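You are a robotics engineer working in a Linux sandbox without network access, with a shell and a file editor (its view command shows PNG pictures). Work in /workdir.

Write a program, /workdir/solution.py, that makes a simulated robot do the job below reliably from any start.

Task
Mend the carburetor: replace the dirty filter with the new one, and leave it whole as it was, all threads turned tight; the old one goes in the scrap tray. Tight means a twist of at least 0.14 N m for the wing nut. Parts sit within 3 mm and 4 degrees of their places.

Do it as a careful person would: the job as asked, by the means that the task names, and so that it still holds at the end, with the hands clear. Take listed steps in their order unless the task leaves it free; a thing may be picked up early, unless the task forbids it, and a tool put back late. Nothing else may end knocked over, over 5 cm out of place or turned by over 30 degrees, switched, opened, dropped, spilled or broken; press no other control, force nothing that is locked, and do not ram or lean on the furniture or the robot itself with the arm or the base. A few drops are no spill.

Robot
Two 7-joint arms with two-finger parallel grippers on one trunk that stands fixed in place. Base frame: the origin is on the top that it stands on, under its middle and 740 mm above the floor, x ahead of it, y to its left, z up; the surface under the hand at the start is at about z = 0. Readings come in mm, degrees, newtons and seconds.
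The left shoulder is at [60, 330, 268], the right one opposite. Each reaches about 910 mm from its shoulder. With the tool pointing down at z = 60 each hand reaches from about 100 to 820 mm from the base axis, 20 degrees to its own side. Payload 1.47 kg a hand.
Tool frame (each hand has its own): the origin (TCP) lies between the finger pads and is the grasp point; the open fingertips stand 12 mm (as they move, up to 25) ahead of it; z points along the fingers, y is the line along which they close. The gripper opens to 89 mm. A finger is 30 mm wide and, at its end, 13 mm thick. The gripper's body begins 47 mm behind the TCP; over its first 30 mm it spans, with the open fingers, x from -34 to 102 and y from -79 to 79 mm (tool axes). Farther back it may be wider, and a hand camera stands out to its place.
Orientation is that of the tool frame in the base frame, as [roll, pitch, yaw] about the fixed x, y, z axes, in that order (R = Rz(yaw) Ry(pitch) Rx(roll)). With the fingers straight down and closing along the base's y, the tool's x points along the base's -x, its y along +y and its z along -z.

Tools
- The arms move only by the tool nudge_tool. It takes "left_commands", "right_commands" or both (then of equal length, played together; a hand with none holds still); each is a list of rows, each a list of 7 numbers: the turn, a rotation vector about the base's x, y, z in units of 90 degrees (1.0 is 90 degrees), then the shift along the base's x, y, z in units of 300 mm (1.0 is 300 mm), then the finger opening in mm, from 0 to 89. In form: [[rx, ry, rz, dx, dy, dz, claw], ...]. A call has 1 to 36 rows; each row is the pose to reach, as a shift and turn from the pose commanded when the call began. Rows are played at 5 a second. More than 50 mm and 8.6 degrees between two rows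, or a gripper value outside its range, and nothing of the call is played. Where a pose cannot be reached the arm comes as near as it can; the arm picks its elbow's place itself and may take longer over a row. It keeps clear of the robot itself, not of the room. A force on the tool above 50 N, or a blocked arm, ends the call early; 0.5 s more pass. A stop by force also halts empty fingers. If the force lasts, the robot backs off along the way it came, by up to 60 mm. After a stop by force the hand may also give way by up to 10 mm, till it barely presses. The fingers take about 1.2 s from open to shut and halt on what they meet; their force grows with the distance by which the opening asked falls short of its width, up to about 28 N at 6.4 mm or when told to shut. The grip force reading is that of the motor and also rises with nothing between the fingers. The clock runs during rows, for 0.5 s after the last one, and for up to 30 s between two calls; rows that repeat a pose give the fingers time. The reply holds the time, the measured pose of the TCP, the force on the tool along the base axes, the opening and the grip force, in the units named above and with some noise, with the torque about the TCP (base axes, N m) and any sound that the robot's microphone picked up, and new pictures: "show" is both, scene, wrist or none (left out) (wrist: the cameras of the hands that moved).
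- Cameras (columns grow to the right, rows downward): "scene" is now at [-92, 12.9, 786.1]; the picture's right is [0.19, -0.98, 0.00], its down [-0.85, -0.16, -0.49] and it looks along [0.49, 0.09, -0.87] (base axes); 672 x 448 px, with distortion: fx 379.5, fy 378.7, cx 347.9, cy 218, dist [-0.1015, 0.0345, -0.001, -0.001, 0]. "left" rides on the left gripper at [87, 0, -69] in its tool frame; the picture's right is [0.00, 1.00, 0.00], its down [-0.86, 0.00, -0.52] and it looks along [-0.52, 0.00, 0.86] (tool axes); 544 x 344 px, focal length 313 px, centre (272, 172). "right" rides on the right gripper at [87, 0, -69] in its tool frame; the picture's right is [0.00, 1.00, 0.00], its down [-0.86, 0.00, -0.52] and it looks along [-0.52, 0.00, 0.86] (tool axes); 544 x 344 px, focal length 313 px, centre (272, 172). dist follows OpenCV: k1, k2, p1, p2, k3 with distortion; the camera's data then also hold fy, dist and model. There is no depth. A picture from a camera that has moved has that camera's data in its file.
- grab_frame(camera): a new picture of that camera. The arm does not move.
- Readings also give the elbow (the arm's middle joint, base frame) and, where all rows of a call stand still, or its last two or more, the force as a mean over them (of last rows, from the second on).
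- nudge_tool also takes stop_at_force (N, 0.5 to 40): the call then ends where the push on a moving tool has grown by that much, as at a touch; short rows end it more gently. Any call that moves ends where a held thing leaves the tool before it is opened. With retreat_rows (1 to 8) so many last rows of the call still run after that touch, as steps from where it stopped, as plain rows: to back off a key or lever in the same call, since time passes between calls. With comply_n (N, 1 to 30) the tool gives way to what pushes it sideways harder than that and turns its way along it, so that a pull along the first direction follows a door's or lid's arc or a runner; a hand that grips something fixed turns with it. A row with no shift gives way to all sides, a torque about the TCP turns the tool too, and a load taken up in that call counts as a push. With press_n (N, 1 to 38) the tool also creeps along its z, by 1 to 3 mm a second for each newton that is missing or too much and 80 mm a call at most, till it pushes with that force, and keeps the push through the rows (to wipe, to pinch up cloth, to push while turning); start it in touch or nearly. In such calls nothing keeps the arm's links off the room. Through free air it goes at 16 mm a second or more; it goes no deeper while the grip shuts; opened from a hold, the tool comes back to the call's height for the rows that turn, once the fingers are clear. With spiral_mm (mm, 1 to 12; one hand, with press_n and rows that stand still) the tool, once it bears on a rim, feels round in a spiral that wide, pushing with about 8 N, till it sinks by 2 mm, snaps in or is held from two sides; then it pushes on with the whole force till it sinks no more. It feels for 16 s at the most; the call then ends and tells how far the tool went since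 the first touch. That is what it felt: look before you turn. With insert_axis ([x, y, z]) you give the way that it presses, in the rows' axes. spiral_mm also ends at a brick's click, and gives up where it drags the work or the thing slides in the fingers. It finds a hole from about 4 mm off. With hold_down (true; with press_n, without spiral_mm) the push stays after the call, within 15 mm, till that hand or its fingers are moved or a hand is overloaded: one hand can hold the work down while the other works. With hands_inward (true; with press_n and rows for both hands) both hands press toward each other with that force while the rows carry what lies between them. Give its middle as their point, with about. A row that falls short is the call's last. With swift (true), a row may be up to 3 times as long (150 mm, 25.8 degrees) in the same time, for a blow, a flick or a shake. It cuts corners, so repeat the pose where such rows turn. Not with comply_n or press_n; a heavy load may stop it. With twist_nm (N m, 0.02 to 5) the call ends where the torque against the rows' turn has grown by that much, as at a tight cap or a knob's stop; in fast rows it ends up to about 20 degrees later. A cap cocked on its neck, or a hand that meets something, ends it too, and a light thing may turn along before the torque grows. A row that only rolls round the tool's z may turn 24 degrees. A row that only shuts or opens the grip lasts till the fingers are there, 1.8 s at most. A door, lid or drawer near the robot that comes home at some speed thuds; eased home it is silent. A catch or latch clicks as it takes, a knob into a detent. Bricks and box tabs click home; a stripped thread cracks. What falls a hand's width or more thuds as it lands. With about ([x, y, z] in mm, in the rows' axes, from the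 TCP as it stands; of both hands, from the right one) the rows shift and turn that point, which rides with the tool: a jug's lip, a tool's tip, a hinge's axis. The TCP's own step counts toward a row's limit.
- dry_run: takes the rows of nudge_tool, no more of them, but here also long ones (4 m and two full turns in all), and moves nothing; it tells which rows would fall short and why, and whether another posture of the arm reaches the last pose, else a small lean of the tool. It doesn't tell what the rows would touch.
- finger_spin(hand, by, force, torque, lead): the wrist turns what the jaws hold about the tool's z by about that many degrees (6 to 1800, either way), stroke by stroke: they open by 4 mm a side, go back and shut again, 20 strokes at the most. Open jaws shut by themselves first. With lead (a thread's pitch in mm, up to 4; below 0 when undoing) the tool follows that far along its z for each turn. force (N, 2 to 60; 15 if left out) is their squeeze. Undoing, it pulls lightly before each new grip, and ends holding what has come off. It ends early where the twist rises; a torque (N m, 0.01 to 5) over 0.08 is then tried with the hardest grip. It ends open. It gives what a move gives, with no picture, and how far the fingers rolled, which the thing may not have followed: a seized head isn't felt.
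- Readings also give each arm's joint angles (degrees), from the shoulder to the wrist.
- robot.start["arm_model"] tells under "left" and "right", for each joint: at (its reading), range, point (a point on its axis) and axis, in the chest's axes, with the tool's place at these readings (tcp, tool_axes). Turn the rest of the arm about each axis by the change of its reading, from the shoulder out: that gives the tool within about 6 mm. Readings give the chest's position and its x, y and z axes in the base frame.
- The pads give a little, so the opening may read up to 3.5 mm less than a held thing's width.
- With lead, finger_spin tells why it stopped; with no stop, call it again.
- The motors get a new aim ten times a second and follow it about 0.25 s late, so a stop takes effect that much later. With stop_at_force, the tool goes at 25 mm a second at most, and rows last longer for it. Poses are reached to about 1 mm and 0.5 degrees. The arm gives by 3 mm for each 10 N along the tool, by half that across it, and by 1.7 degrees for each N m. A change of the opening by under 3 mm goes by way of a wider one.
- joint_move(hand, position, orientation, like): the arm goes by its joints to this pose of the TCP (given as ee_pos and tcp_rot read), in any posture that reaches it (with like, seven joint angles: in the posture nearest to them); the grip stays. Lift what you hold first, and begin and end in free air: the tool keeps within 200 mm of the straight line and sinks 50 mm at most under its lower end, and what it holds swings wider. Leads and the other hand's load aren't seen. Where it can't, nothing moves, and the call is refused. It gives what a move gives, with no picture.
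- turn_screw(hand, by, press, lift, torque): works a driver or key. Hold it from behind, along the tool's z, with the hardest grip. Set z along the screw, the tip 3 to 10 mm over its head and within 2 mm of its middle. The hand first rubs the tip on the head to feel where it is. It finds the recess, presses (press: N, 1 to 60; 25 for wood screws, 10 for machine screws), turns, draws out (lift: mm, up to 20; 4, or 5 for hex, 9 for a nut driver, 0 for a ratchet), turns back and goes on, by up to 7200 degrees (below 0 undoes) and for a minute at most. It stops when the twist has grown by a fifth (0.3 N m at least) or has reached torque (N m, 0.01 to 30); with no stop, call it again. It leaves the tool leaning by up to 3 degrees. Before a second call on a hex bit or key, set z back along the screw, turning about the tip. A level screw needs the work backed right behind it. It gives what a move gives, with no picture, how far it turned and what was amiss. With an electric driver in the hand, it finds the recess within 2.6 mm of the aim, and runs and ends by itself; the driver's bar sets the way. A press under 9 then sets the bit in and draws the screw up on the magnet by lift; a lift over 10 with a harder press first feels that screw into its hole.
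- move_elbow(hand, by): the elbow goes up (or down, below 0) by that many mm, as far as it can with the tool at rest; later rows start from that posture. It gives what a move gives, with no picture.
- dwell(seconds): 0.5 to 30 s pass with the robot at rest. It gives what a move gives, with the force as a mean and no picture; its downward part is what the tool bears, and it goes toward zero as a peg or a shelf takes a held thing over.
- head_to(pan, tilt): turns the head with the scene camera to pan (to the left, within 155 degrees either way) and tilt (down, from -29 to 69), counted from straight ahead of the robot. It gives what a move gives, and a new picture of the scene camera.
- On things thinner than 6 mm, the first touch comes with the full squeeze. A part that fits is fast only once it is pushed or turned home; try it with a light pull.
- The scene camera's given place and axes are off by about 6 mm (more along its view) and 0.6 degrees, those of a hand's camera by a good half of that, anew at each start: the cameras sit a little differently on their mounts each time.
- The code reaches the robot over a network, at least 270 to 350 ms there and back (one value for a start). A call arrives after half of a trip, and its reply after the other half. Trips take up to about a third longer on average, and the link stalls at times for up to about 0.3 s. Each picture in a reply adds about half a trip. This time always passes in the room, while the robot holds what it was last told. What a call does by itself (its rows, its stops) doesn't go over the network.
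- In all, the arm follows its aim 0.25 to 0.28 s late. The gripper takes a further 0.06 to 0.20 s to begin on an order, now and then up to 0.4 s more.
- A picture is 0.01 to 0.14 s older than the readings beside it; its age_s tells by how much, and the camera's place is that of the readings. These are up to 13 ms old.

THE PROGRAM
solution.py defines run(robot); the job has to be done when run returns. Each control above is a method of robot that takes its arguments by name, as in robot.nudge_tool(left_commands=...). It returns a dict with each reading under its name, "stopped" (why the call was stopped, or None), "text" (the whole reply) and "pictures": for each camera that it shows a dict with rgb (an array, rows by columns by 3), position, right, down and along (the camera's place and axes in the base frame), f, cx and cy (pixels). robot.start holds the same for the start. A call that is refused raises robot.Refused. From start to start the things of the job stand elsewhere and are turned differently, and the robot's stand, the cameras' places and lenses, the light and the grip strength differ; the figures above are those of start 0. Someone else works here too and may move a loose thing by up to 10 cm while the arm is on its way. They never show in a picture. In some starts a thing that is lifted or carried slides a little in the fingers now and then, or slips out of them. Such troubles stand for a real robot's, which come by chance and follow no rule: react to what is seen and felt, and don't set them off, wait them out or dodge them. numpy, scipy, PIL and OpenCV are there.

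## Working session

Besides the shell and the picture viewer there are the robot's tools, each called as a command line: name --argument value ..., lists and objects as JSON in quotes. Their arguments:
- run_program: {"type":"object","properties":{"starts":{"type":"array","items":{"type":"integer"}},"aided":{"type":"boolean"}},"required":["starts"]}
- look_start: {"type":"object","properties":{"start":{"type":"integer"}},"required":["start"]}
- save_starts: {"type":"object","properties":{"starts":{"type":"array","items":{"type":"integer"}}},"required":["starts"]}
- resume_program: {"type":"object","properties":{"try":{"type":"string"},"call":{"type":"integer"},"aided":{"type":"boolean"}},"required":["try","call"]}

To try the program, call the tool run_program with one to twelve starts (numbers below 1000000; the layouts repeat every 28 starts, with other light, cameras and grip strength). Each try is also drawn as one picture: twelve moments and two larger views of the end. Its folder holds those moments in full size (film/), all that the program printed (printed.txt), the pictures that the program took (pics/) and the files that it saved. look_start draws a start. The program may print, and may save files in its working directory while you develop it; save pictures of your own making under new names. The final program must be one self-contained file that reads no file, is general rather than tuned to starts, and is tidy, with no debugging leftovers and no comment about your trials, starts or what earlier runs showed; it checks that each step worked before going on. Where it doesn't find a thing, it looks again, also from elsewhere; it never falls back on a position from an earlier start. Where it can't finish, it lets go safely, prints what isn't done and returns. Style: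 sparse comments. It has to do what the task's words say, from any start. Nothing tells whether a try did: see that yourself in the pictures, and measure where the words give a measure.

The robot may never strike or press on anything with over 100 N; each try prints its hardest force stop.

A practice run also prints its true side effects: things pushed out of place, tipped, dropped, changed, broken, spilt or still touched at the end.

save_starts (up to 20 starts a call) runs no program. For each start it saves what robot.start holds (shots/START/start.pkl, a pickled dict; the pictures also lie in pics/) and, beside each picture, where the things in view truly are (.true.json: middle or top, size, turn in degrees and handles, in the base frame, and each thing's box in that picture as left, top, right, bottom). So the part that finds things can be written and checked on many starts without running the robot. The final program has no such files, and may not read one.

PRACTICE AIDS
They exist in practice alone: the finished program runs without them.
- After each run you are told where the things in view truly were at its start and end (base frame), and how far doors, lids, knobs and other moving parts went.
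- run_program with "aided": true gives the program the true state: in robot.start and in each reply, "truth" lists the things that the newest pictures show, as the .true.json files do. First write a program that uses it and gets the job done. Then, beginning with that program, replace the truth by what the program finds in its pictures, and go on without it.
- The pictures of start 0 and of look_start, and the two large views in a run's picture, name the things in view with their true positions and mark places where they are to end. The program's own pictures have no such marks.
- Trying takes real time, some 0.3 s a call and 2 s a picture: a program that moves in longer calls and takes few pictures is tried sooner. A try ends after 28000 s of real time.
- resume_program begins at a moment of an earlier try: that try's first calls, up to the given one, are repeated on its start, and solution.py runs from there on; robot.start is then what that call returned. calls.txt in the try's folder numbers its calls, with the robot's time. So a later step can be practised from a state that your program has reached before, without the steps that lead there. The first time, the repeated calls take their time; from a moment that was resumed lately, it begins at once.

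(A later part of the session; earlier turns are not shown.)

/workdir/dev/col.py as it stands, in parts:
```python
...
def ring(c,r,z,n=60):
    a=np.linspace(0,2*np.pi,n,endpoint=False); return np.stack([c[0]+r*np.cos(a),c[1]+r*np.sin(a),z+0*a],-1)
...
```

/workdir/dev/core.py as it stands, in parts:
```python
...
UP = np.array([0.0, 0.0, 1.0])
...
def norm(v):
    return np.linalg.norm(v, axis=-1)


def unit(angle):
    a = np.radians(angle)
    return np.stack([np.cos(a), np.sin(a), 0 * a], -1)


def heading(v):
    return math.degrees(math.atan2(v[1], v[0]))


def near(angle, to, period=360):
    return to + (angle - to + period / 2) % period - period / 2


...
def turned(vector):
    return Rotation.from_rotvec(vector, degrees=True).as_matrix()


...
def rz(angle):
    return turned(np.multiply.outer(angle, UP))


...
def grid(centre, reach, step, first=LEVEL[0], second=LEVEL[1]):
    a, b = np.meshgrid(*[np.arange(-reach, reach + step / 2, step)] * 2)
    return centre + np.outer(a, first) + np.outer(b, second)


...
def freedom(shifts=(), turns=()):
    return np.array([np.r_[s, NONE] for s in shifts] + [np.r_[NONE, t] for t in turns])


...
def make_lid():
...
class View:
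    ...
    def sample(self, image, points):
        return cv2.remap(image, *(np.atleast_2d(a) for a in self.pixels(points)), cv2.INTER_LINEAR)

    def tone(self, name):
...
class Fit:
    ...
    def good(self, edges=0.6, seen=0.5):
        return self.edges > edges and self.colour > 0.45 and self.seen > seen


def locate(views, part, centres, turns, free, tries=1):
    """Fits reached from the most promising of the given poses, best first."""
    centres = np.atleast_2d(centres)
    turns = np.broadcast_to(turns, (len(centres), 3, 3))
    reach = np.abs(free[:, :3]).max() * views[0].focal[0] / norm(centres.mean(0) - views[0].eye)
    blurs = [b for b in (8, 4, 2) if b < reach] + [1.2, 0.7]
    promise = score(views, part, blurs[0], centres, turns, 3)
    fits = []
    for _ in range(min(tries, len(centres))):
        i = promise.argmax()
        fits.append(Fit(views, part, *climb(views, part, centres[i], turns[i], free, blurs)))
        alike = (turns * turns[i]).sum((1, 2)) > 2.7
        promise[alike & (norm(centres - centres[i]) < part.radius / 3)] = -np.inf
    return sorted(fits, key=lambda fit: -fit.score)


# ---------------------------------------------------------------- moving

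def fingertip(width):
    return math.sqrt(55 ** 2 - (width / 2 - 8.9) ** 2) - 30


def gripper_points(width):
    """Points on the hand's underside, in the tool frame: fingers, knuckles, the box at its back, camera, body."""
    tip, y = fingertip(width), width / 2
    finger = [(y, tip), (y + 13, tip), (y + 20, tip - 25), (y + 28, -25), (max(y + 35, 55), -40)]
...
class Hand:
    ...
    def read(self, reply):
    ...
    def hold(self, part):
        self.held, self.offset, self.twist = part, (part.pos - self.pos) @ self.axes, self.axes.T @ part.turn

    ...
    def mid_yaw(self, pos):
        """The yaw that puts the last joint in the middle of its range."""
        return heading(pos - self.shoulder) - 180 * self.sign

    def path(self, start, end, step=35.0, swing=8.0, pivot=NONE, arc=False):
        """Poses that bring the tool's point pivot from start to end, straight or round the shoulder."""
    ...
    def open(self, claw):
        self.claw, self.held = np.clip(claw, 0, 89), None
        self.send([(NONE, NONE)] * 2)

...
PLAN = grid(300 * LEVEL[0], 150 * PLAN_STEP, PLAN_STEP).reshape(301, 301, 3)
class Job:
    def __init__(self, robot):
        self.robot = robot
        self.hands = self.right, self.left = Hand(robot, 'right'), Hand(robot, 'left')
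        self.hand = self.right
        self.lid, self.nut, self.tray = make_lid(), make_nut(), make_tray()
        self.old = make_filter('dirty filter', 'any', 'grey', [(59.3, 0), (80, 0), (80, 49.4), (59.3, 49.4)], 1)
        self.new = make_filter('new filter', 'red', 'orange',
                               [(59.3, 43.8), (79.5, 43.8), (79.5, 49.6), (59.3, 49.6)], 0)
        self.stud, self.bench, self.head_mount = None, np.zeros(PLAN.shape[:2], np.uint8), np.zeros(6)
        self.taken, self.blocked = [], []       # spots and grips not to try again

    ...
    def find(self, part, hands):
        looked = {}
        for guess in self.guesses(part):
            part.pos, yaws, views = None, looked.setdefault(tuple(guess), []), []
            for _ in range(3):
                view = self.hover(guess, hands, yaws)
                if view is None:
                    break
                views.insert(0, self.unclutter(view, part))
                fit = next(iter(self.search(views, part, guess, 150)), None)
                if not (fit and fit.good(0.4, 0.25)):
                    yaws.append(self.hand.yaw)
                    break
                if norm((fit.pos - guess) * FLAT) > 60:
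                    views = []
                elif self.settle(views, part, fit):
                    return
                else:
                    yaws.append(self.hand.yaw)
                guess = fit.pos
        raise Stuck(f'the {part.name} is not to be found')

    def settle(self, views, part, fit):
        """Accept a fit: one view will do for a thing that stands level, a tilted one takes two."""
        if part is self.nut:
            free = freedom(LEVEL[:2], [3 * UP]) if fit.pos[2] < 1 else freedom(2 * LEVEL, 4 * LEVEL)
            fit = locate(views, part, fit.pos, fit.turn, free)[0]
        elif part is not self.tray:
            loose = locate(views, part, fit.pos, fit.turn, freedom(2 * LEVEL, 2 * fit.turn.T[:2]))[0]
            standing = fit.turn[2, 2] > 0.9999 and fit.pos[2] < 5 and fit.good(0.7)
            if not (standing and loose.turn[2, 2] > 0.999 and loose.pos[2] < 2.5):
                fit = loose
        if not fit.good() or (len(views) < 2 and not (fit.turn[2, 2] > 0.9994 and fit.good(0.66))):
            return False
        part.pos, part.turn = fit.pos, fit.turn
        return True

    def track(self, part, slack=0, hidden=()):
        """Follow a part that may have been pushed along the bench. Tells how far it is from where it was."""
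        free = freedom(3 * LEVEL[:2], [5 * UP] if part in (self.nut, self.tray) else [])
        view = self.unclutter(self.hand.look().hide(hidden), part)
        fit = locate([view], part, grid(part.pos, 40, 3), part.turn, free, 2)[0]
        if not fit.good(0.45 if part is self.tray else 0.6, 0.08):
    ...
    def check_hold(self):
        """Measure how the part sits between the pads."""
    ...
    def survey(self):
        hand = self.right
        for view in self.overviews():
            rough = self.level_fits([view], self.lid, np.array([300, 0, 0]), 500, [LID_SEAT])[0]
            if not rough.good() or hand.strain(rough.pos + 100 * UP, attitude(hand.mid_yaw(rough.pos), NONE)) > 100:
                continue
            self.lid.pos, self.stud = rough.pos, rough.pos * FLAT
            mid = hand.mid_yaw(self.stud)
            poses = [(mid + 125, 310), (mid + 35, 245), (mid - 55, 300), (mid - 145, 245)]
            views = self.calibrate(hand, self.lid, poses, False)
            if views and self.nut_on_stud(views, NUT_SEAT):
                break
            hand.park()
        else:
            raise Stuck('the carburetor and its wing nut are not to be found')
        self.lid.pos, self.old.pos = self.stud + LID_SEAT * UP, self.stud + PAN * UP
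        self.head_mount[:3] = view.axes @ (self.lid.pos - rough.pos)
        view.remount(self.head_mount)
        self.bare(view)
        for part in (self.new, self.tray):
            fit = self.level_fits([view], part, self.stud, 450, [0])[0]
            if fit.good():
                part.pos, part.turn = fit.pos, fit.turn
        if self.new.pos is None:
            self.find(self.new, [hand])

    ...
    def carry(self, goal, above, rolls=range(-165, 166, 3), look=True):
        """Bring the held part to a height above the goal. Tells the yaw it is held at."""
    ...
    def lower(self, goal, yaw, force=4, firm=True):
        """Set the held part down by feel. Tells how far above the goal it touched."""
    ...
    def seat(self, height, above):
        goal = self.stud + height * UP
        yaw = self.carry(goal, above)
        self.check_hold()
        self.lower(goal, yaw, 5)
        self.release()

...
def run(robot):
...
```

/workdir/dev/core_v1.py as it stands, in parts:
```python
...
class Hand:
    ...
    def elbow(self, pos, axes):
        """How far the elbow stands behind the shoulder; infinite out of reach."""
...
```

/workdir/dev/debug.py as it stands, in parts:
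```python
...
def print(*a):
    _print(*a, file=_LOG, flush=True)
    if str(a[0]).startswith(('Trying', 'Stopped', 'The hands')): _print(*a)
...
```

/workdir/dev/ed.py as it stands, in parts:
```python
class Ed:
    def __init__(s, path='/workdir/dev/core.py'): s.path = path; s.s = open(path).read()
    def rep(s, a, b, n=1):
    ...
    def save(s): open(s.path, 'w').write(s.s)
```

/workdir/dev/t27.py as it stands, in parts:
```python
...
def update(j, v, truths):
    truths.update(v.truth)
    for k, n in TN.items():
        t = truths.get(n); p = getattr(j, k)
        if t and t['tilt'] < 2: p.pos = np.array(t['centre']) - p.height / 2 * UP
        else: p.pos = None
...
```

```bash
cd /workdir && cat > dev/lidyaw2.py <<'E'
import sys,json,glob,os,numpy as np,cv2
sys.path.insert(0,'/workdir/dev')
import core as c
from PIL import Image
from multiprocessing import Pool
def load(f):
    d=json.load(open(f.replace('.png','.json'))); d=d.get('camera',d)
    p={k:np.array(d[k],float) for k in('position','right','down','along')}
    p.update(f=d['f'],cx=d['cx'],cy=d['cy'],rgb=np.array(Image.open(f).convert('RGB')))
    v=c.View(p,np.zeros(6))
    z=0.86*p['along']-0.52*p['down']; x=-0.52*p['along']-0.86*p['down']
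    return v,p['position']-87*x/c.norm(x)+69*z/c.norm(z)
lid=c.make_lid()
def smudges(view,pos,turn,cut):
    r=np.arange(28,80,0.5)[:,None,None]
    points=pos+(r*c.unit(np.arange(0,360,0.5))+(18.1-0.13*r)*c.UP)@turn.T
    grey=view.sample(view.tone('any'),points).mean(2)
    detail=cv2.GaussianBlur(grey,(0,0),1.5)-cv2.GaussianBlur(grey,(0,0),6)
    plain=cv2.erode(((abs(detail)<cut)&(view.sample(view.clear,points)>0.99)).astype(np.uint8),np.ones((5,9)))
    return np.fft.rfft(detail*plain)
def one(run):
    cv2.setNumThreads(1)
    fs=sorted(glob.glob(run+'/pics/*_right.png'))[1:]
    vs=[load(f) for f in fs]
    cy=min((30,80,130),key=lambda y:abs(y-np.mean([t[1] for v,t in vs[:4]])))
    def fit(v,g): return c.locate([v],lid,c.grid(np.array(g,float),20,4),c.LEVEL,c.freedom(4*c.LEVEL),2)[0]
    refs=[(v,fit(v,(300,cy,143))) for v,t in vs[:4]]
    out=[run[-3:]]
    tests=[]
    for f,(v,t) in list(zip(fs,vs))[4:]:
        if c.norm((t-[300,cy,0])*c.FLAT)<8:
            for g in (t-40*c.UP,(300,cy,143)):
                ft=fit(v,g)
                if ft.good(0.6,0.15):
                    tests.append((os.path.basename(f)[:3],v,ft));break
    res=[]
    for cut in (0.012,0.02,0.04):
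        ref=sum(smudges(v,f.pos,c.LEVEL,cut) for v,f in refs)
        row=[]
        for n,v,ft in tests:
            a=np.fft.irfft(smudges(v,ft.pos,c.LEVEL,cut)*ref.conj()).sum(0)
            row.append(f'{n}:{c.near(a.argmax()/2,0):.1f}/{a.max()/a.std():.1f}')
        res.append(f'{run[-3:]} {cut} '+' '.join(row))
    return '\n'.join(res)
if __name__=='__main__':
    with Pool(6) as p:
        for r in p.map(one,sorted(glob.glob('runs/061_start2*'))): print(r)
E
OMP_NUM_THREADS=1 OPENBLAS_NUM_THREADS=1 timeout 550 python3 dev/lidyaw2.py
```

```text
200 0.012 109:0.0/9.6 208:-0.5/8.9 210:-0.5/8.9 229:-1.0/9.6 231:-1.0/9.4 242:-0.5/9.7 316:-0.5/9.6
200 0.02 109:0.0/10.2 208:-0.5/8.5 210:-0.5/8.5 229:-0.5/10.2 231:-0.5/9.7 242:-0.5/10.2 316:-0.5/9.5
200 0.04 109:0.0/10.9 208:-0.5/9.7 210:-0.5/9.4 229:-1.0/10.2 231:-0.5/10.9 242:-0.5/11.3 316:-1.0/10.6
201 0.012 120:0.0/9.6 218:-9.0/8.7 220:-9.0/8.7 240:-9.5/9.4 242:-9.5/9.5 249:-9.5/9.4 251:-9.5/9.4 262:-9.5/9.5 334:-9.5/9.5
201 0.02 120:0.0/10.3 218:-9.0/8.8 220:-9.0/8.7 240:-9.5/10.4 242:-9.5/10.3 249:-9.5/10.4 251:-9.5/10.2 262:-9.5/9.8 334:-9.5/9.9
201 0.04 120:0.0/10.8 218:-9.5/8.5 220:-9.5/8.4 240:-9.5/10.8 242:-9.5/9.9 249:-9.5/10.9 251:-9.5/9.9 262:-9.5/10.5 334:-9.5/10.8
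202 0.012 120:0.0/9.7 217:-0.5/8.7 219:-0.5/8.8 252:-0.5/9.6 254:-0.5/9.7 265:-0.5/9.7 339:-0.5/9.3
202 0.02 120:0.0/10.4 217:-0.5/8.4 219:-0.5/8.5 252:-0.5/10.3 254:-0.5/10.0 265:-0.5/10.3 339:-0.5/9.6
202 0.04 120:0.0/11.5 217:-0.5/8.2 219:-0.5/8.3 252:-0.5/11.0 254:-0.5/12.1 265:-0.5/11.6 339:-1.0/10.2
203 0.012 121:0.0/9.5 218:-0.5/8.7 220:-0.5/8.7 240:-0.5/9.5 242:0.0/9.5 253:0.0/9.6 326:-0.5/9.5
203 0.02 121:0.0/10.6 218:-0.5/8.3 220:-0.5/8.3 240:-0.5/10.5 242:0.0/10.1 253:0.0/10.0 326:-0.5/9.9
203 0.04 121:0.0/12.7 218:-0.5/8.1 220:-0.5/8.1 240:0.0/12.7 242:0.0/13.2 253:0.0/12.1 326:-0.5/11.6
204 0.012 120:0.0/9.6 237:-8.5/9.0 239:-8.5/8.9 258:-9.0/9.5 260:-9.5/9.8 271:-9.0/9.9 347:-9.0/9.6
204 0.02 120:0.0/10.6 237:-8.5/8.8 239:-8.5/8.8 258:-9.0/10.6 260:-9.0/10.0 271:-9.0/10.5 347:-9.0/10.0
204 0.04 120:0.0/11.9 237:-8.5/9.1 239:-8.5/9.3 258:-9.5/12.6 260:-9.5/13.1 271:-9.0/11.7 347:-9.0/11.9
205 0.012 111:0.0/9.6 209:0.0/8.7 211:0.0/8.7 231:0.0/9.5 233:0.0/9.6 244:0.0/9.5 317:0.0/9.2
205 0.02 111:0.0/10.4 209:-0.5/8.9 211:-0.5/8.9 231:0.0/10.2 233:0.0/9.9 244:0.0/10.0 317:0.0/9.5
205 0.04 111:0.0/11.9 209:-0.5/8.8 211:-0.5/8.7 231:0.0/11.4 233:0.0/12.3 244:0.0/12.7 317:-0.5/11.3
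206 0.012 119:0.0/9.4 216:-1.0/8.9 218:-1.0/8.8 237:-1.0/9.5 240:-1.0/9.3 250:-1.0/9.5 322:-1.0/9.5
206 0.02 119:0.0/10.4 216:-1.0/8.7 218:-1.0/8.7 237:-1.0/10.3 240:-1.0/10.0 250:-1.0/10.4 322:-1.0/9.6
206 0.04 119:0.0/11.2 216:-1.0/9.0 218:-1.0/9.2 237:-1.0/10.0 240:-1.0/11.3 250:-1.0/11.5 322:-1.0/10.4
207 0.012 120:0.0/9.4 229:-3.5/8.8 231:-3.5/8.9 251:-3.5/9.4 253:-3.5/9.7 264:-3.5/9.9 337:-3.5/9.5
207 0.02 120:0.0/10.2 229:-3.5/8.5 231:-3.5/8.4 251:-3.5/10.5 253:-3.5/10.3 264:-3.5/10.3 337:-3.5/9.7
207 0.04 120:0.0/11.9 229:-3.5/9.0 231:-3.5/8.8 251:-3.5/11.5 253:-3.5/12.3 264:-3.5/12.6 337:-3.5/10.9
208 0.012 110:0.0/9.5 207:-1.0/8.9 210:-1.0/8.9 229:-1.0/9.6 231:-1.0/9.5 242:-1.0/9.5 315:-1.0/9.7
208 0.02 110:0.0/10.6 207:-1.0/8.9 210:-1.0/8.8 229:-1.0/10.7 231:-1.0/9.9 242:-1.0/10.3 315:-1.0/9.6
208 0.04 110:0.0/11.1 207:-1.0/9.3 210:-1.0/9.4 229:-1.0/10.6 231:-1.0/11.0 242:-1.0/11.8 315:-1.0/11.1
209 0.012 118:0.0/9.3 213:-1.0/8.5 215:-1.0/8.5 234:-1.0/9.2 236:-1.0/9.3 247:-0.5/9.3 320:-1.0/9.3
209 0.02 118:0.0/10.3 213:-1.0/8.3 215:-1.0/8.5 234:-0.5/10.1 236:-1.0/9.9 247:-0.5/10.4 320:-1.0/9.3
209 0.04 118:0.0/11.3 213:-0.5/9.7 215:-0.5/9.8 234:-1.0/11.5 236:-1.0/10.6 247:-0.5/12.2 320:-1.0/11.2
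210 0.012 119:0.0/9.2 214:-1.0/8.4 216:-1.0/8.4 236:-1.0/9.4 238:-1.0/9.3 249:-1.0/9.5 321:-1.0/9.3
210 0.02 119:0.0/10.5 214:-1.5/8.1 216:-1.5/8.1 236:-1.0/10.3 238:-1.0/9.9 249:-1.0/10.2 321:-1.5/9.6
210 0.04 119:0.0/11.3 214:-1.5/8.8 216:-1.0/8.6 236:-1.0/11.4 238:-1.0/11.4 249:-1.0/13.0 321:-1.5/11.3
211 0.012 118:0.0/9.4 214:-1.0/8.6 216:-1.0/8.5 235:-1.0/9.5 237:-1.0/9.7 248:-1.0/9.7 320:-1.0/9.4
211 0.02 118:0.0/10.2 214:-1.0/8.1 216:-1.0/8.2 235:-1.0/10.2 237:-1.0/9.8 248:-1.0/10.1 320:-1.0/9.4
211 0.04 118:0.0/11.8 214:-1.0/9.4 216:-1.0/9.4 235:-1.0/12.6 237:-1.0/11.5 248:-1.0/11.4 320:-1.0/12.0
```

```bash
cd /workdir && sed -n 345,362p dev/core.py && python3 - <<'E'
p='/workdir/dev/core.py'
s=open(p).read()
def rep(a,b):
    global s
    assert s.count(a)==1,(a,s.count(a))
    s=s.replace(a,b)
rep('''    return sorted(fits, key=lambda fit: -fit.score)
''','''    return sorted(fits, key=lambda fit: -fit.score)


def smudges(view, lid):
    """The faint marks on the lid's top, as a spectrum for each ring. They alone show how it is turned."""
    r = np.arange(28, 80, 0.5)[:, None, None]
    points = lid.pos + (r * unit(np.arange(0, 360, 0.5)) + (18.1 - 0.13 * r) * UP) @ lid.turn.T
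    grey = view.sample(view.tone('any'), points).mean(2)
    detail = cv2.GaussianBlur(grey, (0, 0), 1.5) - cv2.GaussianBlur(grey, (0, 0), 6)
    plain = (abs(detail) < 0.012) & (view.sample(view.clear, points) > 0.99)
    return np.fft.rfft(detail * cv2.erode(plain.astype(np.uint8), np.ones((5, 9), np.uint8)))
''')
rep('''        part.pos, part.turn = fit.pos, fit.turn
        hand.hold(part)

    def calibrate''','''        part.pos, part.turn = fit.pos, fit.turn
        if part is self.lid:
            agree = np.fft.irfft(smudges(view, part) * self.lid_marks.conj()).sum(0)
            if agree.max() > 6 * agree.std():
                part.turn = part.turn @ rz(agree.argmax() * 360 / len(agree))
        hand.hold(part)

    def calibrate''')
rep('''        self.head_mount[:3] = view.axes @ (self.lid.pos - rough.pos)
''','''        self.lid_marks = sum(smudges(close, self.lid) for close in views)
        self.head_mount[:3] = view.axes @ (self.lid.pos - rough.pos)
''')
rep('''        self.stud, self.bench, self.head_mount = None, np.zeros(PLAN.shape[:2], np.uint8), np.zeros(6)
''','''        self.stud, self.lid_marks = None, None
        self.bench, self.head_mount = np.zeros(PLAN.shape[:2], np.uint8), np.zeros(6)
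''')
rep('''        yaw = self.carry(goal, above)
        self.check_hold()
        self.lower(goal, yaw, 5)
''','''        for _ in range(3):
            yaw = self.carry(goal, above)
            self.check_hold()
            if self.hand.held is not self.lid or abs(heading(self.lid.turn[:, 0])) < 2.3:
                break
        self.lower(goal, yaw, 5)
''')
open(p,'w').write(s)
E
cp dev/core.py dev/core_v10.py; cp dev/core.py solution.py; python3 -c "import solution"; awk 'length>120' solution.py | wc -l; diff dev/core_v9.py solution.py | wc -l; grep -n "" runs/061_start201/calls.txt | sed -n 186,204p
```

```text
    fits = []
    for _ in range(min(tries, len(centres))):
        i = promise.argmax()
        fits.append(Fit(views, part, *climb(views, part, centres[i], turns[i], free, blurs)))
        alike = (turns * turns[i]).sum((1, 2)) > 2.7
        promise[alike & (norm(centres - centres[i]) < part.radius / 3)] = -np.inf
    return sorted(fits, key=lambda fit: -fit.score)


# ---------------------------------------------------------------- moving

def fingertip(width):
    return math.sqrt(55 ** 2 - (width / 2 - 8.9) ** 2) - 30


def gripper_points(width):
    """Points on the hand's underside, in the tool frame: fingers, knuckles, the box at its back, camera, body."""
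    tip, y = fingertip(width), width / 2
0
32
186:186 390.2 s nudge_tool
187:187 391.9 s nudge_tool
188:188 393.6 s nudge_tool
189:189 395.1 s nudge_tool
190:190 395.5 s grab_frame
191:191 398.7 s nudge_tool
192:192 399.1 s grab_frame
193:193 401.8 s nudge_tool
194:194 404.1 s nudge_tool
195:195 404.4 s grab_frame
196:196 406.1 s nudge_tool
197:197 408.7 s nudge_tool
198:198 410.8 s nudge_tool
199:199 412.4 s nudge_tool
200:200 414.9 s nudge_tool
201:201 418.2 s nudge_tool
202:202 418.5 s grab_frame
203:203 420.4 s nudge_tool
204:204 420.7 s grab_frame
```

run_program --starts '[201,204,207,110]' --aided false

```text
start 201: the program ran to its end; ended at 603 s after 285 calls; force stops 0; side effects: none; picture: runs/062_start201/film.png
truly, at the start (base frame, mm): new filter middle [282.0, -168.0, 25.0], turned 86.0 degrees; air cleaner top middle [300.0, 30.0, 159.0], turned 90.0 degrees; wing nut middle [300.0, 30.0, 184.0], turned 90.0 degrees; dirty filter middle [300.0, 30.0, 123.0], turned 90.0 degrees; air scrap top [280.0, 310.0, 4.0], turned 90.0 degrees; scrap tray middle [280.0, 310.0, 18.0], turned 90.0 degrees
truly, at the end (base frame, mm): new filter middle [300.0, 29.0, 123.0], turned 85.0 degrees; air cleaner top middle [300.0, 30.0, 158.0], turned 91.0 degrees; wing nut middle [300.0, 30.0, 183.0], turned -130.0 degrees; dirty filter middle [279.0, 307.0, 29.0], turned 0.0 degrees; air scrap top [280.0, 310.0, 4.0], turned 90.0 degrees

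start 204: the program ran to its end; ended at 608 s after 286 calls; force stops 0; side effects: none; picture: runs/062_start204/film.png
truly, at the start (base frame, mm): new filter middle [302.0, -143.0, 25.0], turned 64.0 degrees; air cleaner top middle [300.0, 80.0, 159.0], turned 90.0 degrees; wing nut middle [300.0, 80.0, 184.0], turned 90.0 degrees; dirty filter middle [300.0, 80.0, 123.0], turned 90.0 degrees; air scrap top [280.0, 360.0, 4.0], turned 90.0 degrees; scrap tray middle [280.0, 360.0, 18.0], turned 90.0 degrees
truly, at the end (base frame, mm): new filter middle [299.0, 80.0, 123.0], turned 64.0 degrees; air cleaner top middle [300.0, 81.0, 158.0], turned 88.0 degrees; wing nut middle [300.0, 80.0, 183.0], turned -127.0 degrees; dirty filter middle [280.0, 359.0, 29.0], turned 68.0 degrees; air scrap top [280.0, 360.0, 4.0], turned 90.0 degrees; scrap tray middle [280.0, 360.0, 18.0], turned 90.0 degrees

start 207: the program ran to its end; ended at 594 s after 284 calls; force stops 0; side effects: none; picture: runs/062_start207/film.png
truly, at the start (base frame, mm): new filter middle [307.0, -162.0, 25.0], turned 150.0 degrees; air cleaner top middle [300.0, 80.0, 159.0], turned 90.0 degrees; wing nut middle [300.0, 80.0, 184.0], turned 90.0 degrees; dirty filter middle [300.0, 80.0, 123.0], turned 90.0 degrees; air scrap top [280.0, 360.0, 4.0], turned 90.0 degrees; scrap tray middle [280.0, 360.0, 18.0], turned 90.0 degrees
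truly, at the end (base frame, mm): new filter middle [300.0, 80.0, 123.0], turned 146.0 degrees; air cleaner top middle [300.0, 80.0, 158.0], turned 90.0 degrees; wing nut middle [300.0, 80.0, 183.0], turned -132.0 degrees; dirty filter middle [277.0, 359.0, 29.0], turned 68.0 degrees; air scrap top [280.0, 360.0, 4.0], turned 90.0 degrees; scrap tray middle [280.0, 360.0, 18.0], turned 90.0 degrees

start 110: the program ran to its end; ended at 609 s after 282 calls; force stops 0; side effects: none; picture: runs/062_start110/film.png
truly, at the start (base frame, mm): new filter middle [133.0, -163.0, 25.0], turned -102.0 degrees; air cleaner top middle [300.0, 30.0, 159.0], turned 90.0 degrees; wing nut middle [300.0, 30.0, 184.0], turned 90.0 degrees; dirty filter middle [300.0, 30.0, 123.0], turned 90.0 degrees; air scrap top [280.0, 310.0, 4.0], turned 90.0 degrees
truly, at the end (base frame, mm): new filter middle [301.0, 30.0, 123.0], turned -105.0 degrees; air cleaner top middle [300.0, 31.0, 158.0], turned 89.0 degrees; wing nut middle [300.0, 30.0, 183.0], turned -149.0 degrees; dirty filter middle [278.0, 310.0, 29.0], turned -5.0 degrees; air scrap top [280.0, 310.0, 4.0], turned 90.0 degrees
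```

```bash
cd /workdir && python3 - <<'E'
s=open('dev/core.py').read()
s+='''

_put=Job.put_lid_on
def _wrong(self):
    a={30:(25,100),80:(-60,170),130:(-120,-10)}[min((30,80,130),key=lambda y:abs(y-self.stud[1]))][int(self.robot.start['right_ee_pos'][0]*10)%2]
    print('belief off by',a)
    self.lid.turn=rz(a)@self.lid.turn
    _put(self)
Job.put_lid_on=_wrong
_ch=Job.check_hold
def _log(self):
    _ch(self)
    if self.hand.held is self.lid: print('lid heading',round(heading(self.lid.turn[:,0]),1),'hand',round(self.hand.yaw-self.hand.mid_yaw(self.hand.pos)),'elbow',self.hand.elbow[0])
Job.check_hold=_log
'''
open('solution.py','w').write(s)
E
python3 -c "import solution"
```

```text
(no output)
```

run_program --starts '[172,173,174,175,176,177,178,179]' --aided true

```text
start 172: the program ran to its end; ended at 600 s after 278 calls; force stops 0; side effects: none; picture: runs/063_start172/film.png
truly, at the start (base frame, mm): new filter middle [285.0, -148.0, 25.0], turned 154.0 degrees; air cleaner top middle [300.0, 30.0, 159.0], turned 90.0 degrees; wing nut middle [300.0, 30.0, 184.0], turned 90.0 degrees; dirty filter middle [300.0, 30.0, 123.0], turned 90.0 degrees; air scrap top [280.0, 310.0, 4.0], turned 90.0 degrees
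truly, at the end (base frame, mm): new filter middle [301.0, 30.0, 123.0], turned 153.0 degrees; air cleaner top middle [300.0, 30.0, 158.0], turned 88.0 degrees; wing nut middle [300.0, 30.0, 183.0], turned 51.0 degrees; dirty filter middle [279.0, 308.0, 29.0], turned 91.0 degrees; air scrap top [280.0, 310.0, 4.0], turned 90.0 degrees
lid heading 1.2 hand 92 elbow -15.8
belief off by 100
lid heading -100.5 hand -87 elbow 49.8
lid heading -100.4 hand -87 elbow 59.8
lid heading -1.7 hand 12 elbow 54.4
lid heading -1.7 hand 11 elbow 55.0

start 173: the program ran to its end; ended at 610 s after 286 calls; force stops 0; side effects: none; picture: runs/063_start173/film.png
truly, at the start (base frame, mm): new filter middle [282.0, -168.0, 25.0], turned 86.0 degrees; air cleaner top middle [300.0, 30.0, 159.0], turned 90.0 degrees; wing nut middle [300.0, 30.0, 184.0], turned 90.0 degrees; dirty filter middle [300.0, 30.0, 123.0], turned 90.0 degrees; air scrap top [280.0, 310.0, 4.0], turned 90.0 degrees; scrap tray middle [280.0, 310.0, 18.0], turned 90.0 degrees
truly, at the end (base frame, mm): new filter middle [300.0, 30.0, 123.0], turned 85.0 degrees; air cleaner top middle [300.0, 31.0, 158.0], turned 91.0 degrees; wing nut middle [300.0, 30.0, 183.0], turned -130.0 degrees; dirty filter middle [280.0, 308.0, 29.0], turned -2.0 degrees; air scrap top [280.0, 310.0, 4.0], turned 90.0 degrees
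lid heading 1.2 hand 96 elbow -19.7
belief off by 25
lid heading -25.7 hand -12 elbow 58.4
lid heading -25.7 hand -12 elbow 63.8
lid heading 1.3 hand 15 elbow 57.2
lid heading 0.8 hand 15 elbow 63.9

start 174: the program ran to its end; ended at 608 s after 286 calls; force stops 0; side effects: none; picture: runs/063_start174/film.png
truly, at the start (base frame, mm): new filter middle [216.0, -120.0, 25.0], turned 53.0 degrees; air cleaner top middle [300.0, 130.0, 159.0], turned 90.0 degrees; wing nut middle [300.0, 130.0, 184.0], turned 90.0 degrees; dirty filter middle [300.0, 130.0, 123.0], turned 90.0 degrees; air scrap top [280.0, 410.0, 4.0], turned 90.0 degrees
truly, at the end (base frame, mm): new filter middle [300.0, 130.0, 123.0], turned 53.0 degrees; air cleaner top middle [300.0, 130.0, 158.0], turned 90.0 degrees; wing nut middle [300.0, 130.0, 183.0], turned -124.0 degrees; dirty filter middle [279.0, 410.0, 29.0], turned 99.0 degrees; air scrap top [280.0, 410.0, 4.0], turned 90.0 degrees; scrap tray middle [280.0, 410.0, 18.0], turned 90.0 degrees
lid heading 1.2 hand 78 elbow -6.3
belief off by -120
lid heading 80.4 hand 153 elbow 102.9
lid heading 80.3 hand 153 elbow 103.3
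lid heading -0.5 hand 72 elbow 99.5
lid heading -0.4 hand 72 elbow 97.8

start 175: the program ran to its end; ended at 633 s after 294 calls; force stops 0; side effects: none; picture: runs/063_start175/film.png
truly, at the start (base frame, mm): new filter middle [208.0, -160.0, 25.0], turned 51.0 degrees; air cleaner top middle [300.0, 130.0, 159.0], turned 90.0 degrees; wing nut middle [300.0, 130.0, 184.0], turned 90.0 degrees; dirty filter middle [300.0, 130.0, 123.0], turned 90.0 degrees; scrap tray middle [280.0, 410.0, 18.0], turned 90.0 degrees
truly, at the end (base frame, mm): new filter middle [300.0, 130.0, 123.0], turned 49.0 degrees; air cleaner top middle [301.0, 130.0, 158.0], turned 90.0 degrees; wing nut middle [300.0, 130.0, 183.0], turned -127.0 degrees; dirty filter middle [280.0, 410.0, 29.0], turned 98.0 degrees; air scrap top [280.0, 410.0, 4.0], turned 90.0 degrees; scrap tray middle [280.0, 410.0, 18.0], turned 90.0 degrees
lid heading 0.5 hand 54 elbow 69.4
Trying again: the new filter is no longer there.
belief off by -120
lid heading 83.7 hand 156 elbow 104.6
lid heading 83.6 hand 156 elbow 108.5
lid heading 0.1 hand 72 elbow 102.3
lid heading 0.2 hand 72 elbow 102.7

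start 176: the program ran to its end; ended at 613 s after 288 calls; force stops 0; side effects: none; picture: runs/063_start176/film.png
truly, at the start (base frame, mm): new filter middle [302.0, -143.0, 25.0], turned 64.0 degrees; air cleaner top middle [300.0, 80.0, 159.0], turned 90.0 degrees; wing nut middle [300.0, 80.0, 184.0], turned 90.0 degrees; dirty filter middle [300.0, 80.0, 123.0], turned 90.0 degrees; air scrap top [280.0, 360.0, 4.0], turned 90.0 degrees; scrap tray middle [280.0, 360.0, 18.0], turned 90.0 degrees
truly, at the end (base frame, mm): new filter middle [300.0, 80.0, 123.0], turned 63.0 degrees; air cleaner top middle [300.0, 81.0, 158.0], turned 90.0 degrees; wing nut middle [300.0, 80.0, 183.0], turned -126.0 degrees; dirty filter middle [277.0, 360.0, 29.0], turned 69.0 degrees; air scrap top [280.0, 360.0, 4.0], turned 90.0 degrees; scrap tray middle [280.0, 360.0, 18.0], turned 90.0 degrees
lid heading 0.5 hand 93 elbow -20.2
belief off by 170
lid heading -170.4 hand -150 elbow 88.0
lid heading -170.8 hand -150 elbow 89.0
lid heading 0.2 hand 21 elbow 89.3
lid heading 0.1 hand 21 elbow 94.6

start 177: the program ran to its end; ended at 621 s after 287 calls; force stops 0; side effects: none; picture: runs/063_start177/film.png
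truly, at the start (base frame, mm): new filter middle [180.0, -174.0, 25.0], turned 90.0 degrees; air cleaner top middle [300.0, 130.0, 159.0], turned 90.0 degrees; wing nut middle [300.0, 130.0, 184.0], turned 90.0 degrees; dirty filter middle [300.0, 130.0, 123.0], turned 90.0 degrees; air scrap top [280.0, 410.0, 4.0], turned 90.0 degrees; scrap tray middle [280.0, 410.0, 18.0], turned 90.0 degrees
truly, at the end (base frame, mm): new filter middle [300.0, 129.0, 123.0], turned 89.0 degrees; air cleaner top middle [301.0, 131.0, 158.0], turned 90.0 degrees; wing nut middle [300.0, 130.0, 183.0], turned -124.0 degrees; dirty filter middle [280.0, 409.0, 29.0], turned 99.0 degrees; air scrap top [280.0, 410.0, 4.0], turned 90.0 degrees; scrap tray middle [280.0, 410.0, 18.0], turned 90.0 degrees
lid heading 0.7 hand 54 elbow 56.6
belief off by -120
lid heading 119.6 hand -153 elbow 109.2
lid heading 119.7 hand -153 elbow 108.8
lid heading -0.8 hand 87 elbow 115.2
lid heading -0.4 hand 87 elbow 120.5

start 178: the program ran to its end; ended at 620 s after 286 calls; force stops 0; side effects: none; picture: runs/063_start178/film.png
truly, at the start (base frame, mm): new filter middle [351.0, -178.0, 25.0], turned 148.0 degrees; air cleaner top middle [300.0, 30.0, 159.0], turned 90.0 degrees; wing nut middle [300.0, 30.0, 184.0], turned 90.0 degrees; dirty filter middle [300.0, 30.0, 123.0], turned 90.0 degrees; air scrap top [280.0, 310.0, 4.0], turned 90.0 degrees; scrap tray middle [280.0, 310.0, 18.0], turned 90.0 degrees
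truly, at the end (base frame, mm): new filter middle [300.0, 30.0, 123.0], turned 146.0 degrees; air cleaner top middle [300.0, 31.0, 158.0], turned 91.0 degrees; wing nut middle [300.0, 30.0, 183.0], turned -129.0 degrees; dirty filter middle [279.0, 307.0, 29.0], turned -2.0 degrees; air scrap top [280.0, 310.0, 4.0], turned 90.0 degrees
lid heading -0.3 hand 102 elbow -17.9
belief off by 25
lid heading -26.1 hand -12 elbow 57.9
lid heading -26.5 hand -12 elbow 64.7
lid heading 1.0 hand 15 elbow 59.1
lid heading 1.0 hand 15 elbow 64.4

start 179: the program ran to its end; ended at 600 s after 279 calls; force stops 0; side effects: none; picture: runs/063_start179/film.png
truly, at the start (base frame, mm): new filter middle [307.0, -162.0, 25.0], turned 150.0 degrees; air cleaner top middle [300.0, 80.0, 159.0], turned 90.0 degrees; wing nut middle [300.0, 80.0, 184.0], turned 90.0 degrees; dirty filter middle [300.0, 80.0, 123.0], turned 90.0 degrees; air scrap top [280.0, 360.0, 4.0], turned 90.0 degrees; scrap tray middle [280.0, 360.0, 18.0], turned 90.0 degrees
truly, at the end (base frame, mm): new filter middle [300.0, 80.0, 123.0], turned 150.0 degrees; air cleaner top middle [300.0, 80.0, 158.0], turned 90.0 degrees; wing nut middle [300.0, 80.0, 183.0], turned 54.0 degrees; dirty filter middle [276.0, 359.0, 29.0], turned 64.0 degrees; air scrap top [280.0, 360.0, 4.0], turned 90.0 degrees; scrap tray middle [280.0, 360.0, 18.0], turned 90.0 degrees
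lid heading 0.2 hand 96 elbow -19.6
belief off by 170
lid heading -170.5 hand -150 elbow 83.4
lid heading -170.5 hand -150 elbow 89.0
lid heading 0.3 hand 21 elbow 85.9
lid heading 0.2 hand 21 elbow 90.7
```

```bash
cd /workdir && cp dev/core.py solution.py && cmp solution.py dev/core_v10.py && tail -5 solution.py && grep -nE "truth|open\(['\"]|pickle|imwrite|imread|\.save" solution.py
```

```text
        print(f'Stopped: {reason}. Not done: {", ".join(name for name, _ in steps)}.')
    try:
        job.stand_clear()
    except (Stuck, Slipped, robot.Refused) as reason:
        print(f'The hands are not clear: {reason}.')
```

run_program --starts '[212,213,214,215,216,217,218,219,220,221,222,223]' --aided false

```text
start 212: the program ran to its end; ended at 590 s after 282 calls; force stops 0; side effects: none; picture: runs/064_start212/film.png
truly, at the start (base frame, mm): new filter middle [368.0, -196.0, 25.0], turned -109.0 degrees; air cleaner top middle [300.0, 30.0, 159.0], turned 90.0 degrees; wing nut middle [300.0, 30.0, 184.0], turned 90.0 degrees; dirty filter middle [300.0, 30.0, 123.0], turned 90.0 degrees; air scrap top [280.0, 310.0, 4.0], turned 90.0 degrees
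truly, at the end (base frame, mm): new filter middle [301.0, 30.0, 123.0], turned -110.0 degrees; air cleaner top middle [301.0, 30.0, 158.0], turned 89.0 degrees; wing nut middle [300.0, 30.0, 183.0], turned -135.0 degrees; dirty filter middle [279.0, 310.0, 29.0], turned -2.0 degrees; air scrap top [280.0, 310.0, 4.0], turned 90.0 degrees

start 213: the program ran to its end; ended at 606 s after 280 calls; force stops 0; side effects: none; picture: runs/064_start213/film.png
truly, at the start (base frame, mm): new filter middle [354.0, -144.0, 25.0], turned 41.0 degrees; air cleaner top middle [300.0, 30.0, 159.0], turned 90.0 degrees; wing nut middle [300.0, 30.0, 184.0], turned 90.0 degrees; dirty filter middle [300.0, 30.0, 123.0], turned 90.0 degrees; air scrap top [280.0, 310.0, 4.0], turned 90.0 degrees; scrap tray middle [280.0, 310.0, 18.0], turned 90.0 degrees
truly, at the end (base frame, mm): new filter middle [299.0, 30.0, 123.0], turned 40.0 degrees; air cleaner top middle [300.0, 31.0, 158.0], turned 90.0 degrees; wing nut middle [300.0, 30.0, 183.0], turned -133.0 degrees; dirty filter middle [278.0, 307.0, 29.0], turned -4.0 degrees; air scrap top [280.0, 310.0, 4.0], turned 90.0 degrees
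Trying again: the wing nut slipped out.

start 214: the program ran to its end; ended at 589 s after 285 calls; force stops 0; side effects: none; picture: runs/064_start214/film.png
truly, at the start (base frame, mm): new filter middle [325.0, -187.0, 25.0], turned 55.0 degrees; air cleaner top middle [300.0, 80.0, 159.0], turned 90.0 degrees; wing nut middle [300.0, 80.0, 184.0], turned 90.0 degrees; dirty filter middle [300.0, 80.0, 123.0], turned 90.0 degrees; air scrap top [280.0, 360.0, 4.0], turned 90.0 degrees; scrap tray middle [280.0, 360.0, 18.0], turned 90.0 degrees
truly, at the end (base frame, mm): new filter middle [300.0, 79.0, 123.0], turned 53.0 degrees; air cleaner top middle [301.0, 80.0, 158.0], turned 90.0 degrees; wing nut middle [300.0, 80.0, 183.0], turned 54.0 degrees; dirty filter middle [278.0, 359.0, 29.0], turned 68.0 degrees; air scrap top [280.0, 360.0, 4.0], turned 90.0 degrees; scrap tray middle [280.0, 360.0, 18.0], turned 90.0 degrees
Trying again: the lid is no longer there.

start 215: the program ran to its end; ended at 592 s after 282 calls; force stops 0; side effects: none; picture: runs/064_start215/film.png
truly, at the start (base frame, mm): new filter middle [333.0, -272.0, 25.0], turned -30.0 degrees; air cleaner top middle [300.0, 30.0, 159.0], turned 90.0 degrees; wing nut middle [300.0, 30.0, 184.0], turned 90.0 degrees; dirty filter middle [300.0, 30.0, 123.0], turned 90.0 degrees; air scrap top [280.0, 310.0, 4.0], turned 90.0 degrees; scrap tray middle [280.0, 310.0, 18.0], turned 90.0 degrees
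truly, at the end (base frame, mm): new filter middle [301.0, 29.0, 123.0], turned -31.0 degrees; air cleaner top middle [301.0, 30.0, 158.0], turned 89.0 degrees; wing nut middle [300.0, 30.0, 183.0], turned -150.0 degrees; dirty filter middle [279.0, 308.0, 29.0], turned -2.0 degrees; air scrap top [280.0, 310.0, 4.0], turned 90.0 degrees

start 216: the program ran to its end; ended at 602 s after 279 calls; force stops 0; side effects: none; picture: runs/064_start216/film.png
truly, at the start (base frame, mm): new filter middle [209.0, -193.0, 25.0], turned -90.0 degrees; air cleaner top middle [300.0, 30.0, 159.0], turned 90.0 degrees; wing nut middle [300.0, 30.0, 184.0], turned 90.0 degrees; dirty filter middle [300.0, 30.0, 123.0], turned 90.0 degrees; air scrap top [280.0, 310.0, 4.0], turned 90.0 degrees; scrap tray middle [280.0, 310.0, 18.0], turned 90.0 degrees
truly, at the end (base frame, mm): new filter middle [301.0, 29.0, 123.0], turned -90.0 degrees; air cleaner top middle [300.0, 30.0, 158.0], turned 89.0 degrees; wing nut middle [300.0, 30.0, 183.0], turned -129.0 degrees; dirty filter middle [278.0, 308.0, 29.0], turned -2.0 degrees; air scrap top [280.0, 310.0, 4.0], turned 90.0 degrees

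start 217: the program ran to its end; ended at 622 s after 291 calls; force stops 0; side effects: none; picture: runs/064_start217/film.png
truly, at the start (base frame, mm): new filter middle [296.0, -294.0, 25.0], turned -161.0 degrees; air cleaner top middle [300.0, 30.0, 159.0], turned 90.0 degrees; wing nut middle [300.0, 30.0, 184.0], turned 90.0 degrees; dirty filter middle [300.0, 30.0, 123.0], turned 90.0 degrees; air scrap top [280.0, 310.0, 4.0], turned 90.0 degrees
truly, at the end (base frame, mm): new filter middle [300.0, 30.0, 123.0], turned -162.0 degrees; air cleaner top middle [300.0, 31.0, 158.0], turned 89.0 degrees; wing nut middle [300.0, 30.0, 183.0], turned -126.0 degrees; dirty filter middle [280.0, 306.0, 29.0], turned -1.0 degrees; air scrap top [280.0, 310.0, 4.0], turned 90.0 degrees
Trying again: the wing nut slipped out.

start 218: the program ran to its end; ended at 604 s after 283 calls; force stops 0; side effects: none; picture: runs/064_start218/film.png
truly, at the start (base frame, mm): new filter middle [167.0, -151.0, 25.0], turned 141.0 degrees; air cleaner top middle [300.0, 130.0, 159.0], turned 90.0 degrees; wing nut middle [300.0, 130.0, 184.0], turned 90.0 degrees; dirty filter middle [300.0, 130.0, 123.0], turned 90.0 degrees; air scrap top [280.0, 410.0, 4.0], turned 90.0 degrees
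truly, at the end (base frame, mm): new filter middle [300.0, 130.0, 123.0], turned 142.0 degrees; air cleaner top middle [300.0, 131.0, 158.0], turned 90.0 degrees; wing nut middle [300.0, 130.0, 183.0], turned -127.0 degrees; dirty filter middle [280.0, 409.0, 29.0], turned 99.0 degrees; air scrap top [280.0, 410.0, 4.0], turned 90.0 degrees; scrap tray middle [280.0, 410.0, 18.0], turned 90.0 degrees

start 219: the program ran to its end; ended at 602 s after 294 calls; force stops 0; side effects: none; picture: runs/064_start219/film.png
truly, at the start (base frame, mm): new filter middle [326.0, -239.0, 25.0], turned -39.0 degrees; air cleaner top middle [300.0, 30.0, 159.0], turned 90.0 degrees; wing nut middle [300.0, 30.0, 184.0], turned 90.0 degrees; dirty filter middle [300.0, 30.0, 123.0], turned 90.0 degrees; air scrap top [280.0, 310.0, 4.0], turned 90.0 degrees
truly, at the end (base frame, mm): new filter middle [300.0, 30.0, 123.0], turned -36.0 degrees; air cleaner top middle [300.0, 29.0, 158.0], turned 89.0 degrees; wing nut middle [300.0, 30.0, 183.0], turned -132.0 degrees; dirty filter middle [278.0, 309.0, 29.0], turned -6.0 degrees; air scrap top [280.0, 310.0, 4.0], turned 90.0 degrees
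Trying again: the new filter slipped out.

start 220: the program ran to its end; ended at 711 s after 318 calls; force stops 0; side effects: none; picture: runs/064_start220/film.png
truly, at the start (base frame, mm): new filter middle [310.0, -204.0, 25.0], turned 29.0 degrees; air cleaner top middle [300.0, 30.0, 159.0], turned 90.0 degrees; wing nut middle [300.0, 30.0, 184.0], turned 90.0 degrees; dirty filter middle [300.0, 30.0, 123.0], turned 90.0 degrees; air scrap top [280.0, 310.0, 4.0], turned 90.0 degrees
truly, at the end (base frame, mm): new filter middle [301.0, 31.0, 123.0], turned 28.0 degrees; air cleaner top middle [300.0, 31.0, 158.0], turned 91.0 degrees; wing nut middle [300.0, 30.0, 183.0], turned -132.0 degrees; dirty filter middle [279.0, 308.0, 29.0], turned -138.0 degrees; air scrap top [280.0, 310.0, 4.0], turned 90.0 degrees
Trying again: the dirty filter sits badly in the hand.

start 221: the program ran to its end; ended at 575 s after 272 calls; force stops 0; side effects: none; picture: runs/064_start221/film.png
truly, at the start (base frame, mm): new filter middle [370.0, -288.0, 25.0], turned -95.0 degrees; air cleaner top middle [300.0, 30.0, 159.0], turned 90.0 degrees; wing nut middle [300.0, 30.0, 184.0], turned 90.0 degrees; dirty filter middle [300.0, 30.0, 123.0], turned 90.0 degrees; air scrap top [280.0, 310.0, 4.0], turned 90.0 degrees; scrap tray middle [280.0, 310.0, 18.0], turned 90.0 degrees
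truly, at the end (base frame, mm): new filter middle [300.0, 30.0, 123.0], turned -98.0 degrees; air cleaner top middle [300.0, 31.0, 158.0], turned 89.0 degrees; wing nut middle [300.0, 30.0, 183.0], turned 47.0 degrees; dirty filter middle [280.0, 307.0, 29.0], turned -1.0 degrees; air scrap top [280.0, 310.0, 4.0], turned 90.0 degrees

start 222: the program ran to its end; ended at 642 s after 284 calls; force stops 0; side effects: none; picture: runs/064_start222/film.png
truly, at the start (base frame, mm): new filter middle [133.0, -163.0, 25.0], turned -102.0 degrees; air cleaner top middle [300.0, 30.0, 159.0], turned 90.0 degrees; wing nut middle [300.0, 30.0, 184.0], turned 90.0 degrees; dirty filter middle [300.0, 30.0, 123.0], turned 90.0 degrees; air scrap top [280.0, 310.0, 4.0], turned 90.0 degrees; scrap tray middle [280.0, 310.0, 18.0], turned 90.0 degrees
truly, at the end (base frame, mm): new filter middle [301.0, 31.0, 123.0], turned -106.0 degrees; air cleaner top middle [301.0, 30.0, 158.0], turned 89.0 degrees; wing nut middle [300.0, 30.0, 183.0], turned -131.0 degrees; dirty filter middle [282.0, 312.0, 29.0], turned -77.0 degrees; air scrap top [280.0, 310.0, 4.0], turned 90.0 degrees

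start 223: the program ran to its end; ended at 620 s after 289 calls; force stops 0; side effects: none; picture: runs/064_start223/film.png
truly, at the start (base frame, mm): new filter middle [392.0, -186.0, 25.0], turned -178.0 degrees; air cleaner top middle [300.0, 80.0, 159.0], turned 90.0 degrees; wing nut middle [300.0, 80.0, 184.0], turned 90.0 degrees; dirty filter middle [300.0, 80.0, 123.0], turned 90.0 degrees; air scrap top [280.0, 360.0, 4.0], turned 90.0 degrees; scrap tray middle [280.0, 360.0, 18.0], turned 90.0 degrees
truly, at the end (base frame, mm): new filter middle [299.0, 80.0, 123.0], turned -179.0 degrees; air cleaner top middle [300.0, 80.0, 158.0], turned 89.0 degrees; wing nut middle [300.0, 80.0, 183.0], turned -128.0 degrees; dirty filter middle [279.0, 358.0, 29.0], turned 65.0 degrees; air scrap top [280.0, 360.0, 4.0], turned 90.0 degrees; scrap tray middle [280.0, 360.0, 18.0], turned 90.0 degrees
```

```bash
cd /workdir && python3 - <<'E'
from PIL import Image, ImageDraw
import glob
W=Image.new('RGB',(408*4,258*3))
for i,r in enumerate(sorted(glob.glob('runs/064_start*'))):
    im=Image.open(sorted(glob.glob(r+'/pics/*_right.png'))[-1]).resize((408,258))
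    ImageDraw.Draw(im).text((4,4),r[-3:],fill='yellow')
    W.paste(im,(408*(i%4),258*(i//4)))
W.save('dev/ends064.png')
E
cat runs/064_start*/printed.txt; cmp solution.py runs/064_start223/solution.py && echo same
```

```text
Trying again: the wing nut slipped out.
Trying again: the lid is no longer there.
Trying again: the wing nut slipped out.
Trying again: the new filter slipped out.
Trying again: the dirty filter sits badly in the hand.
same
```

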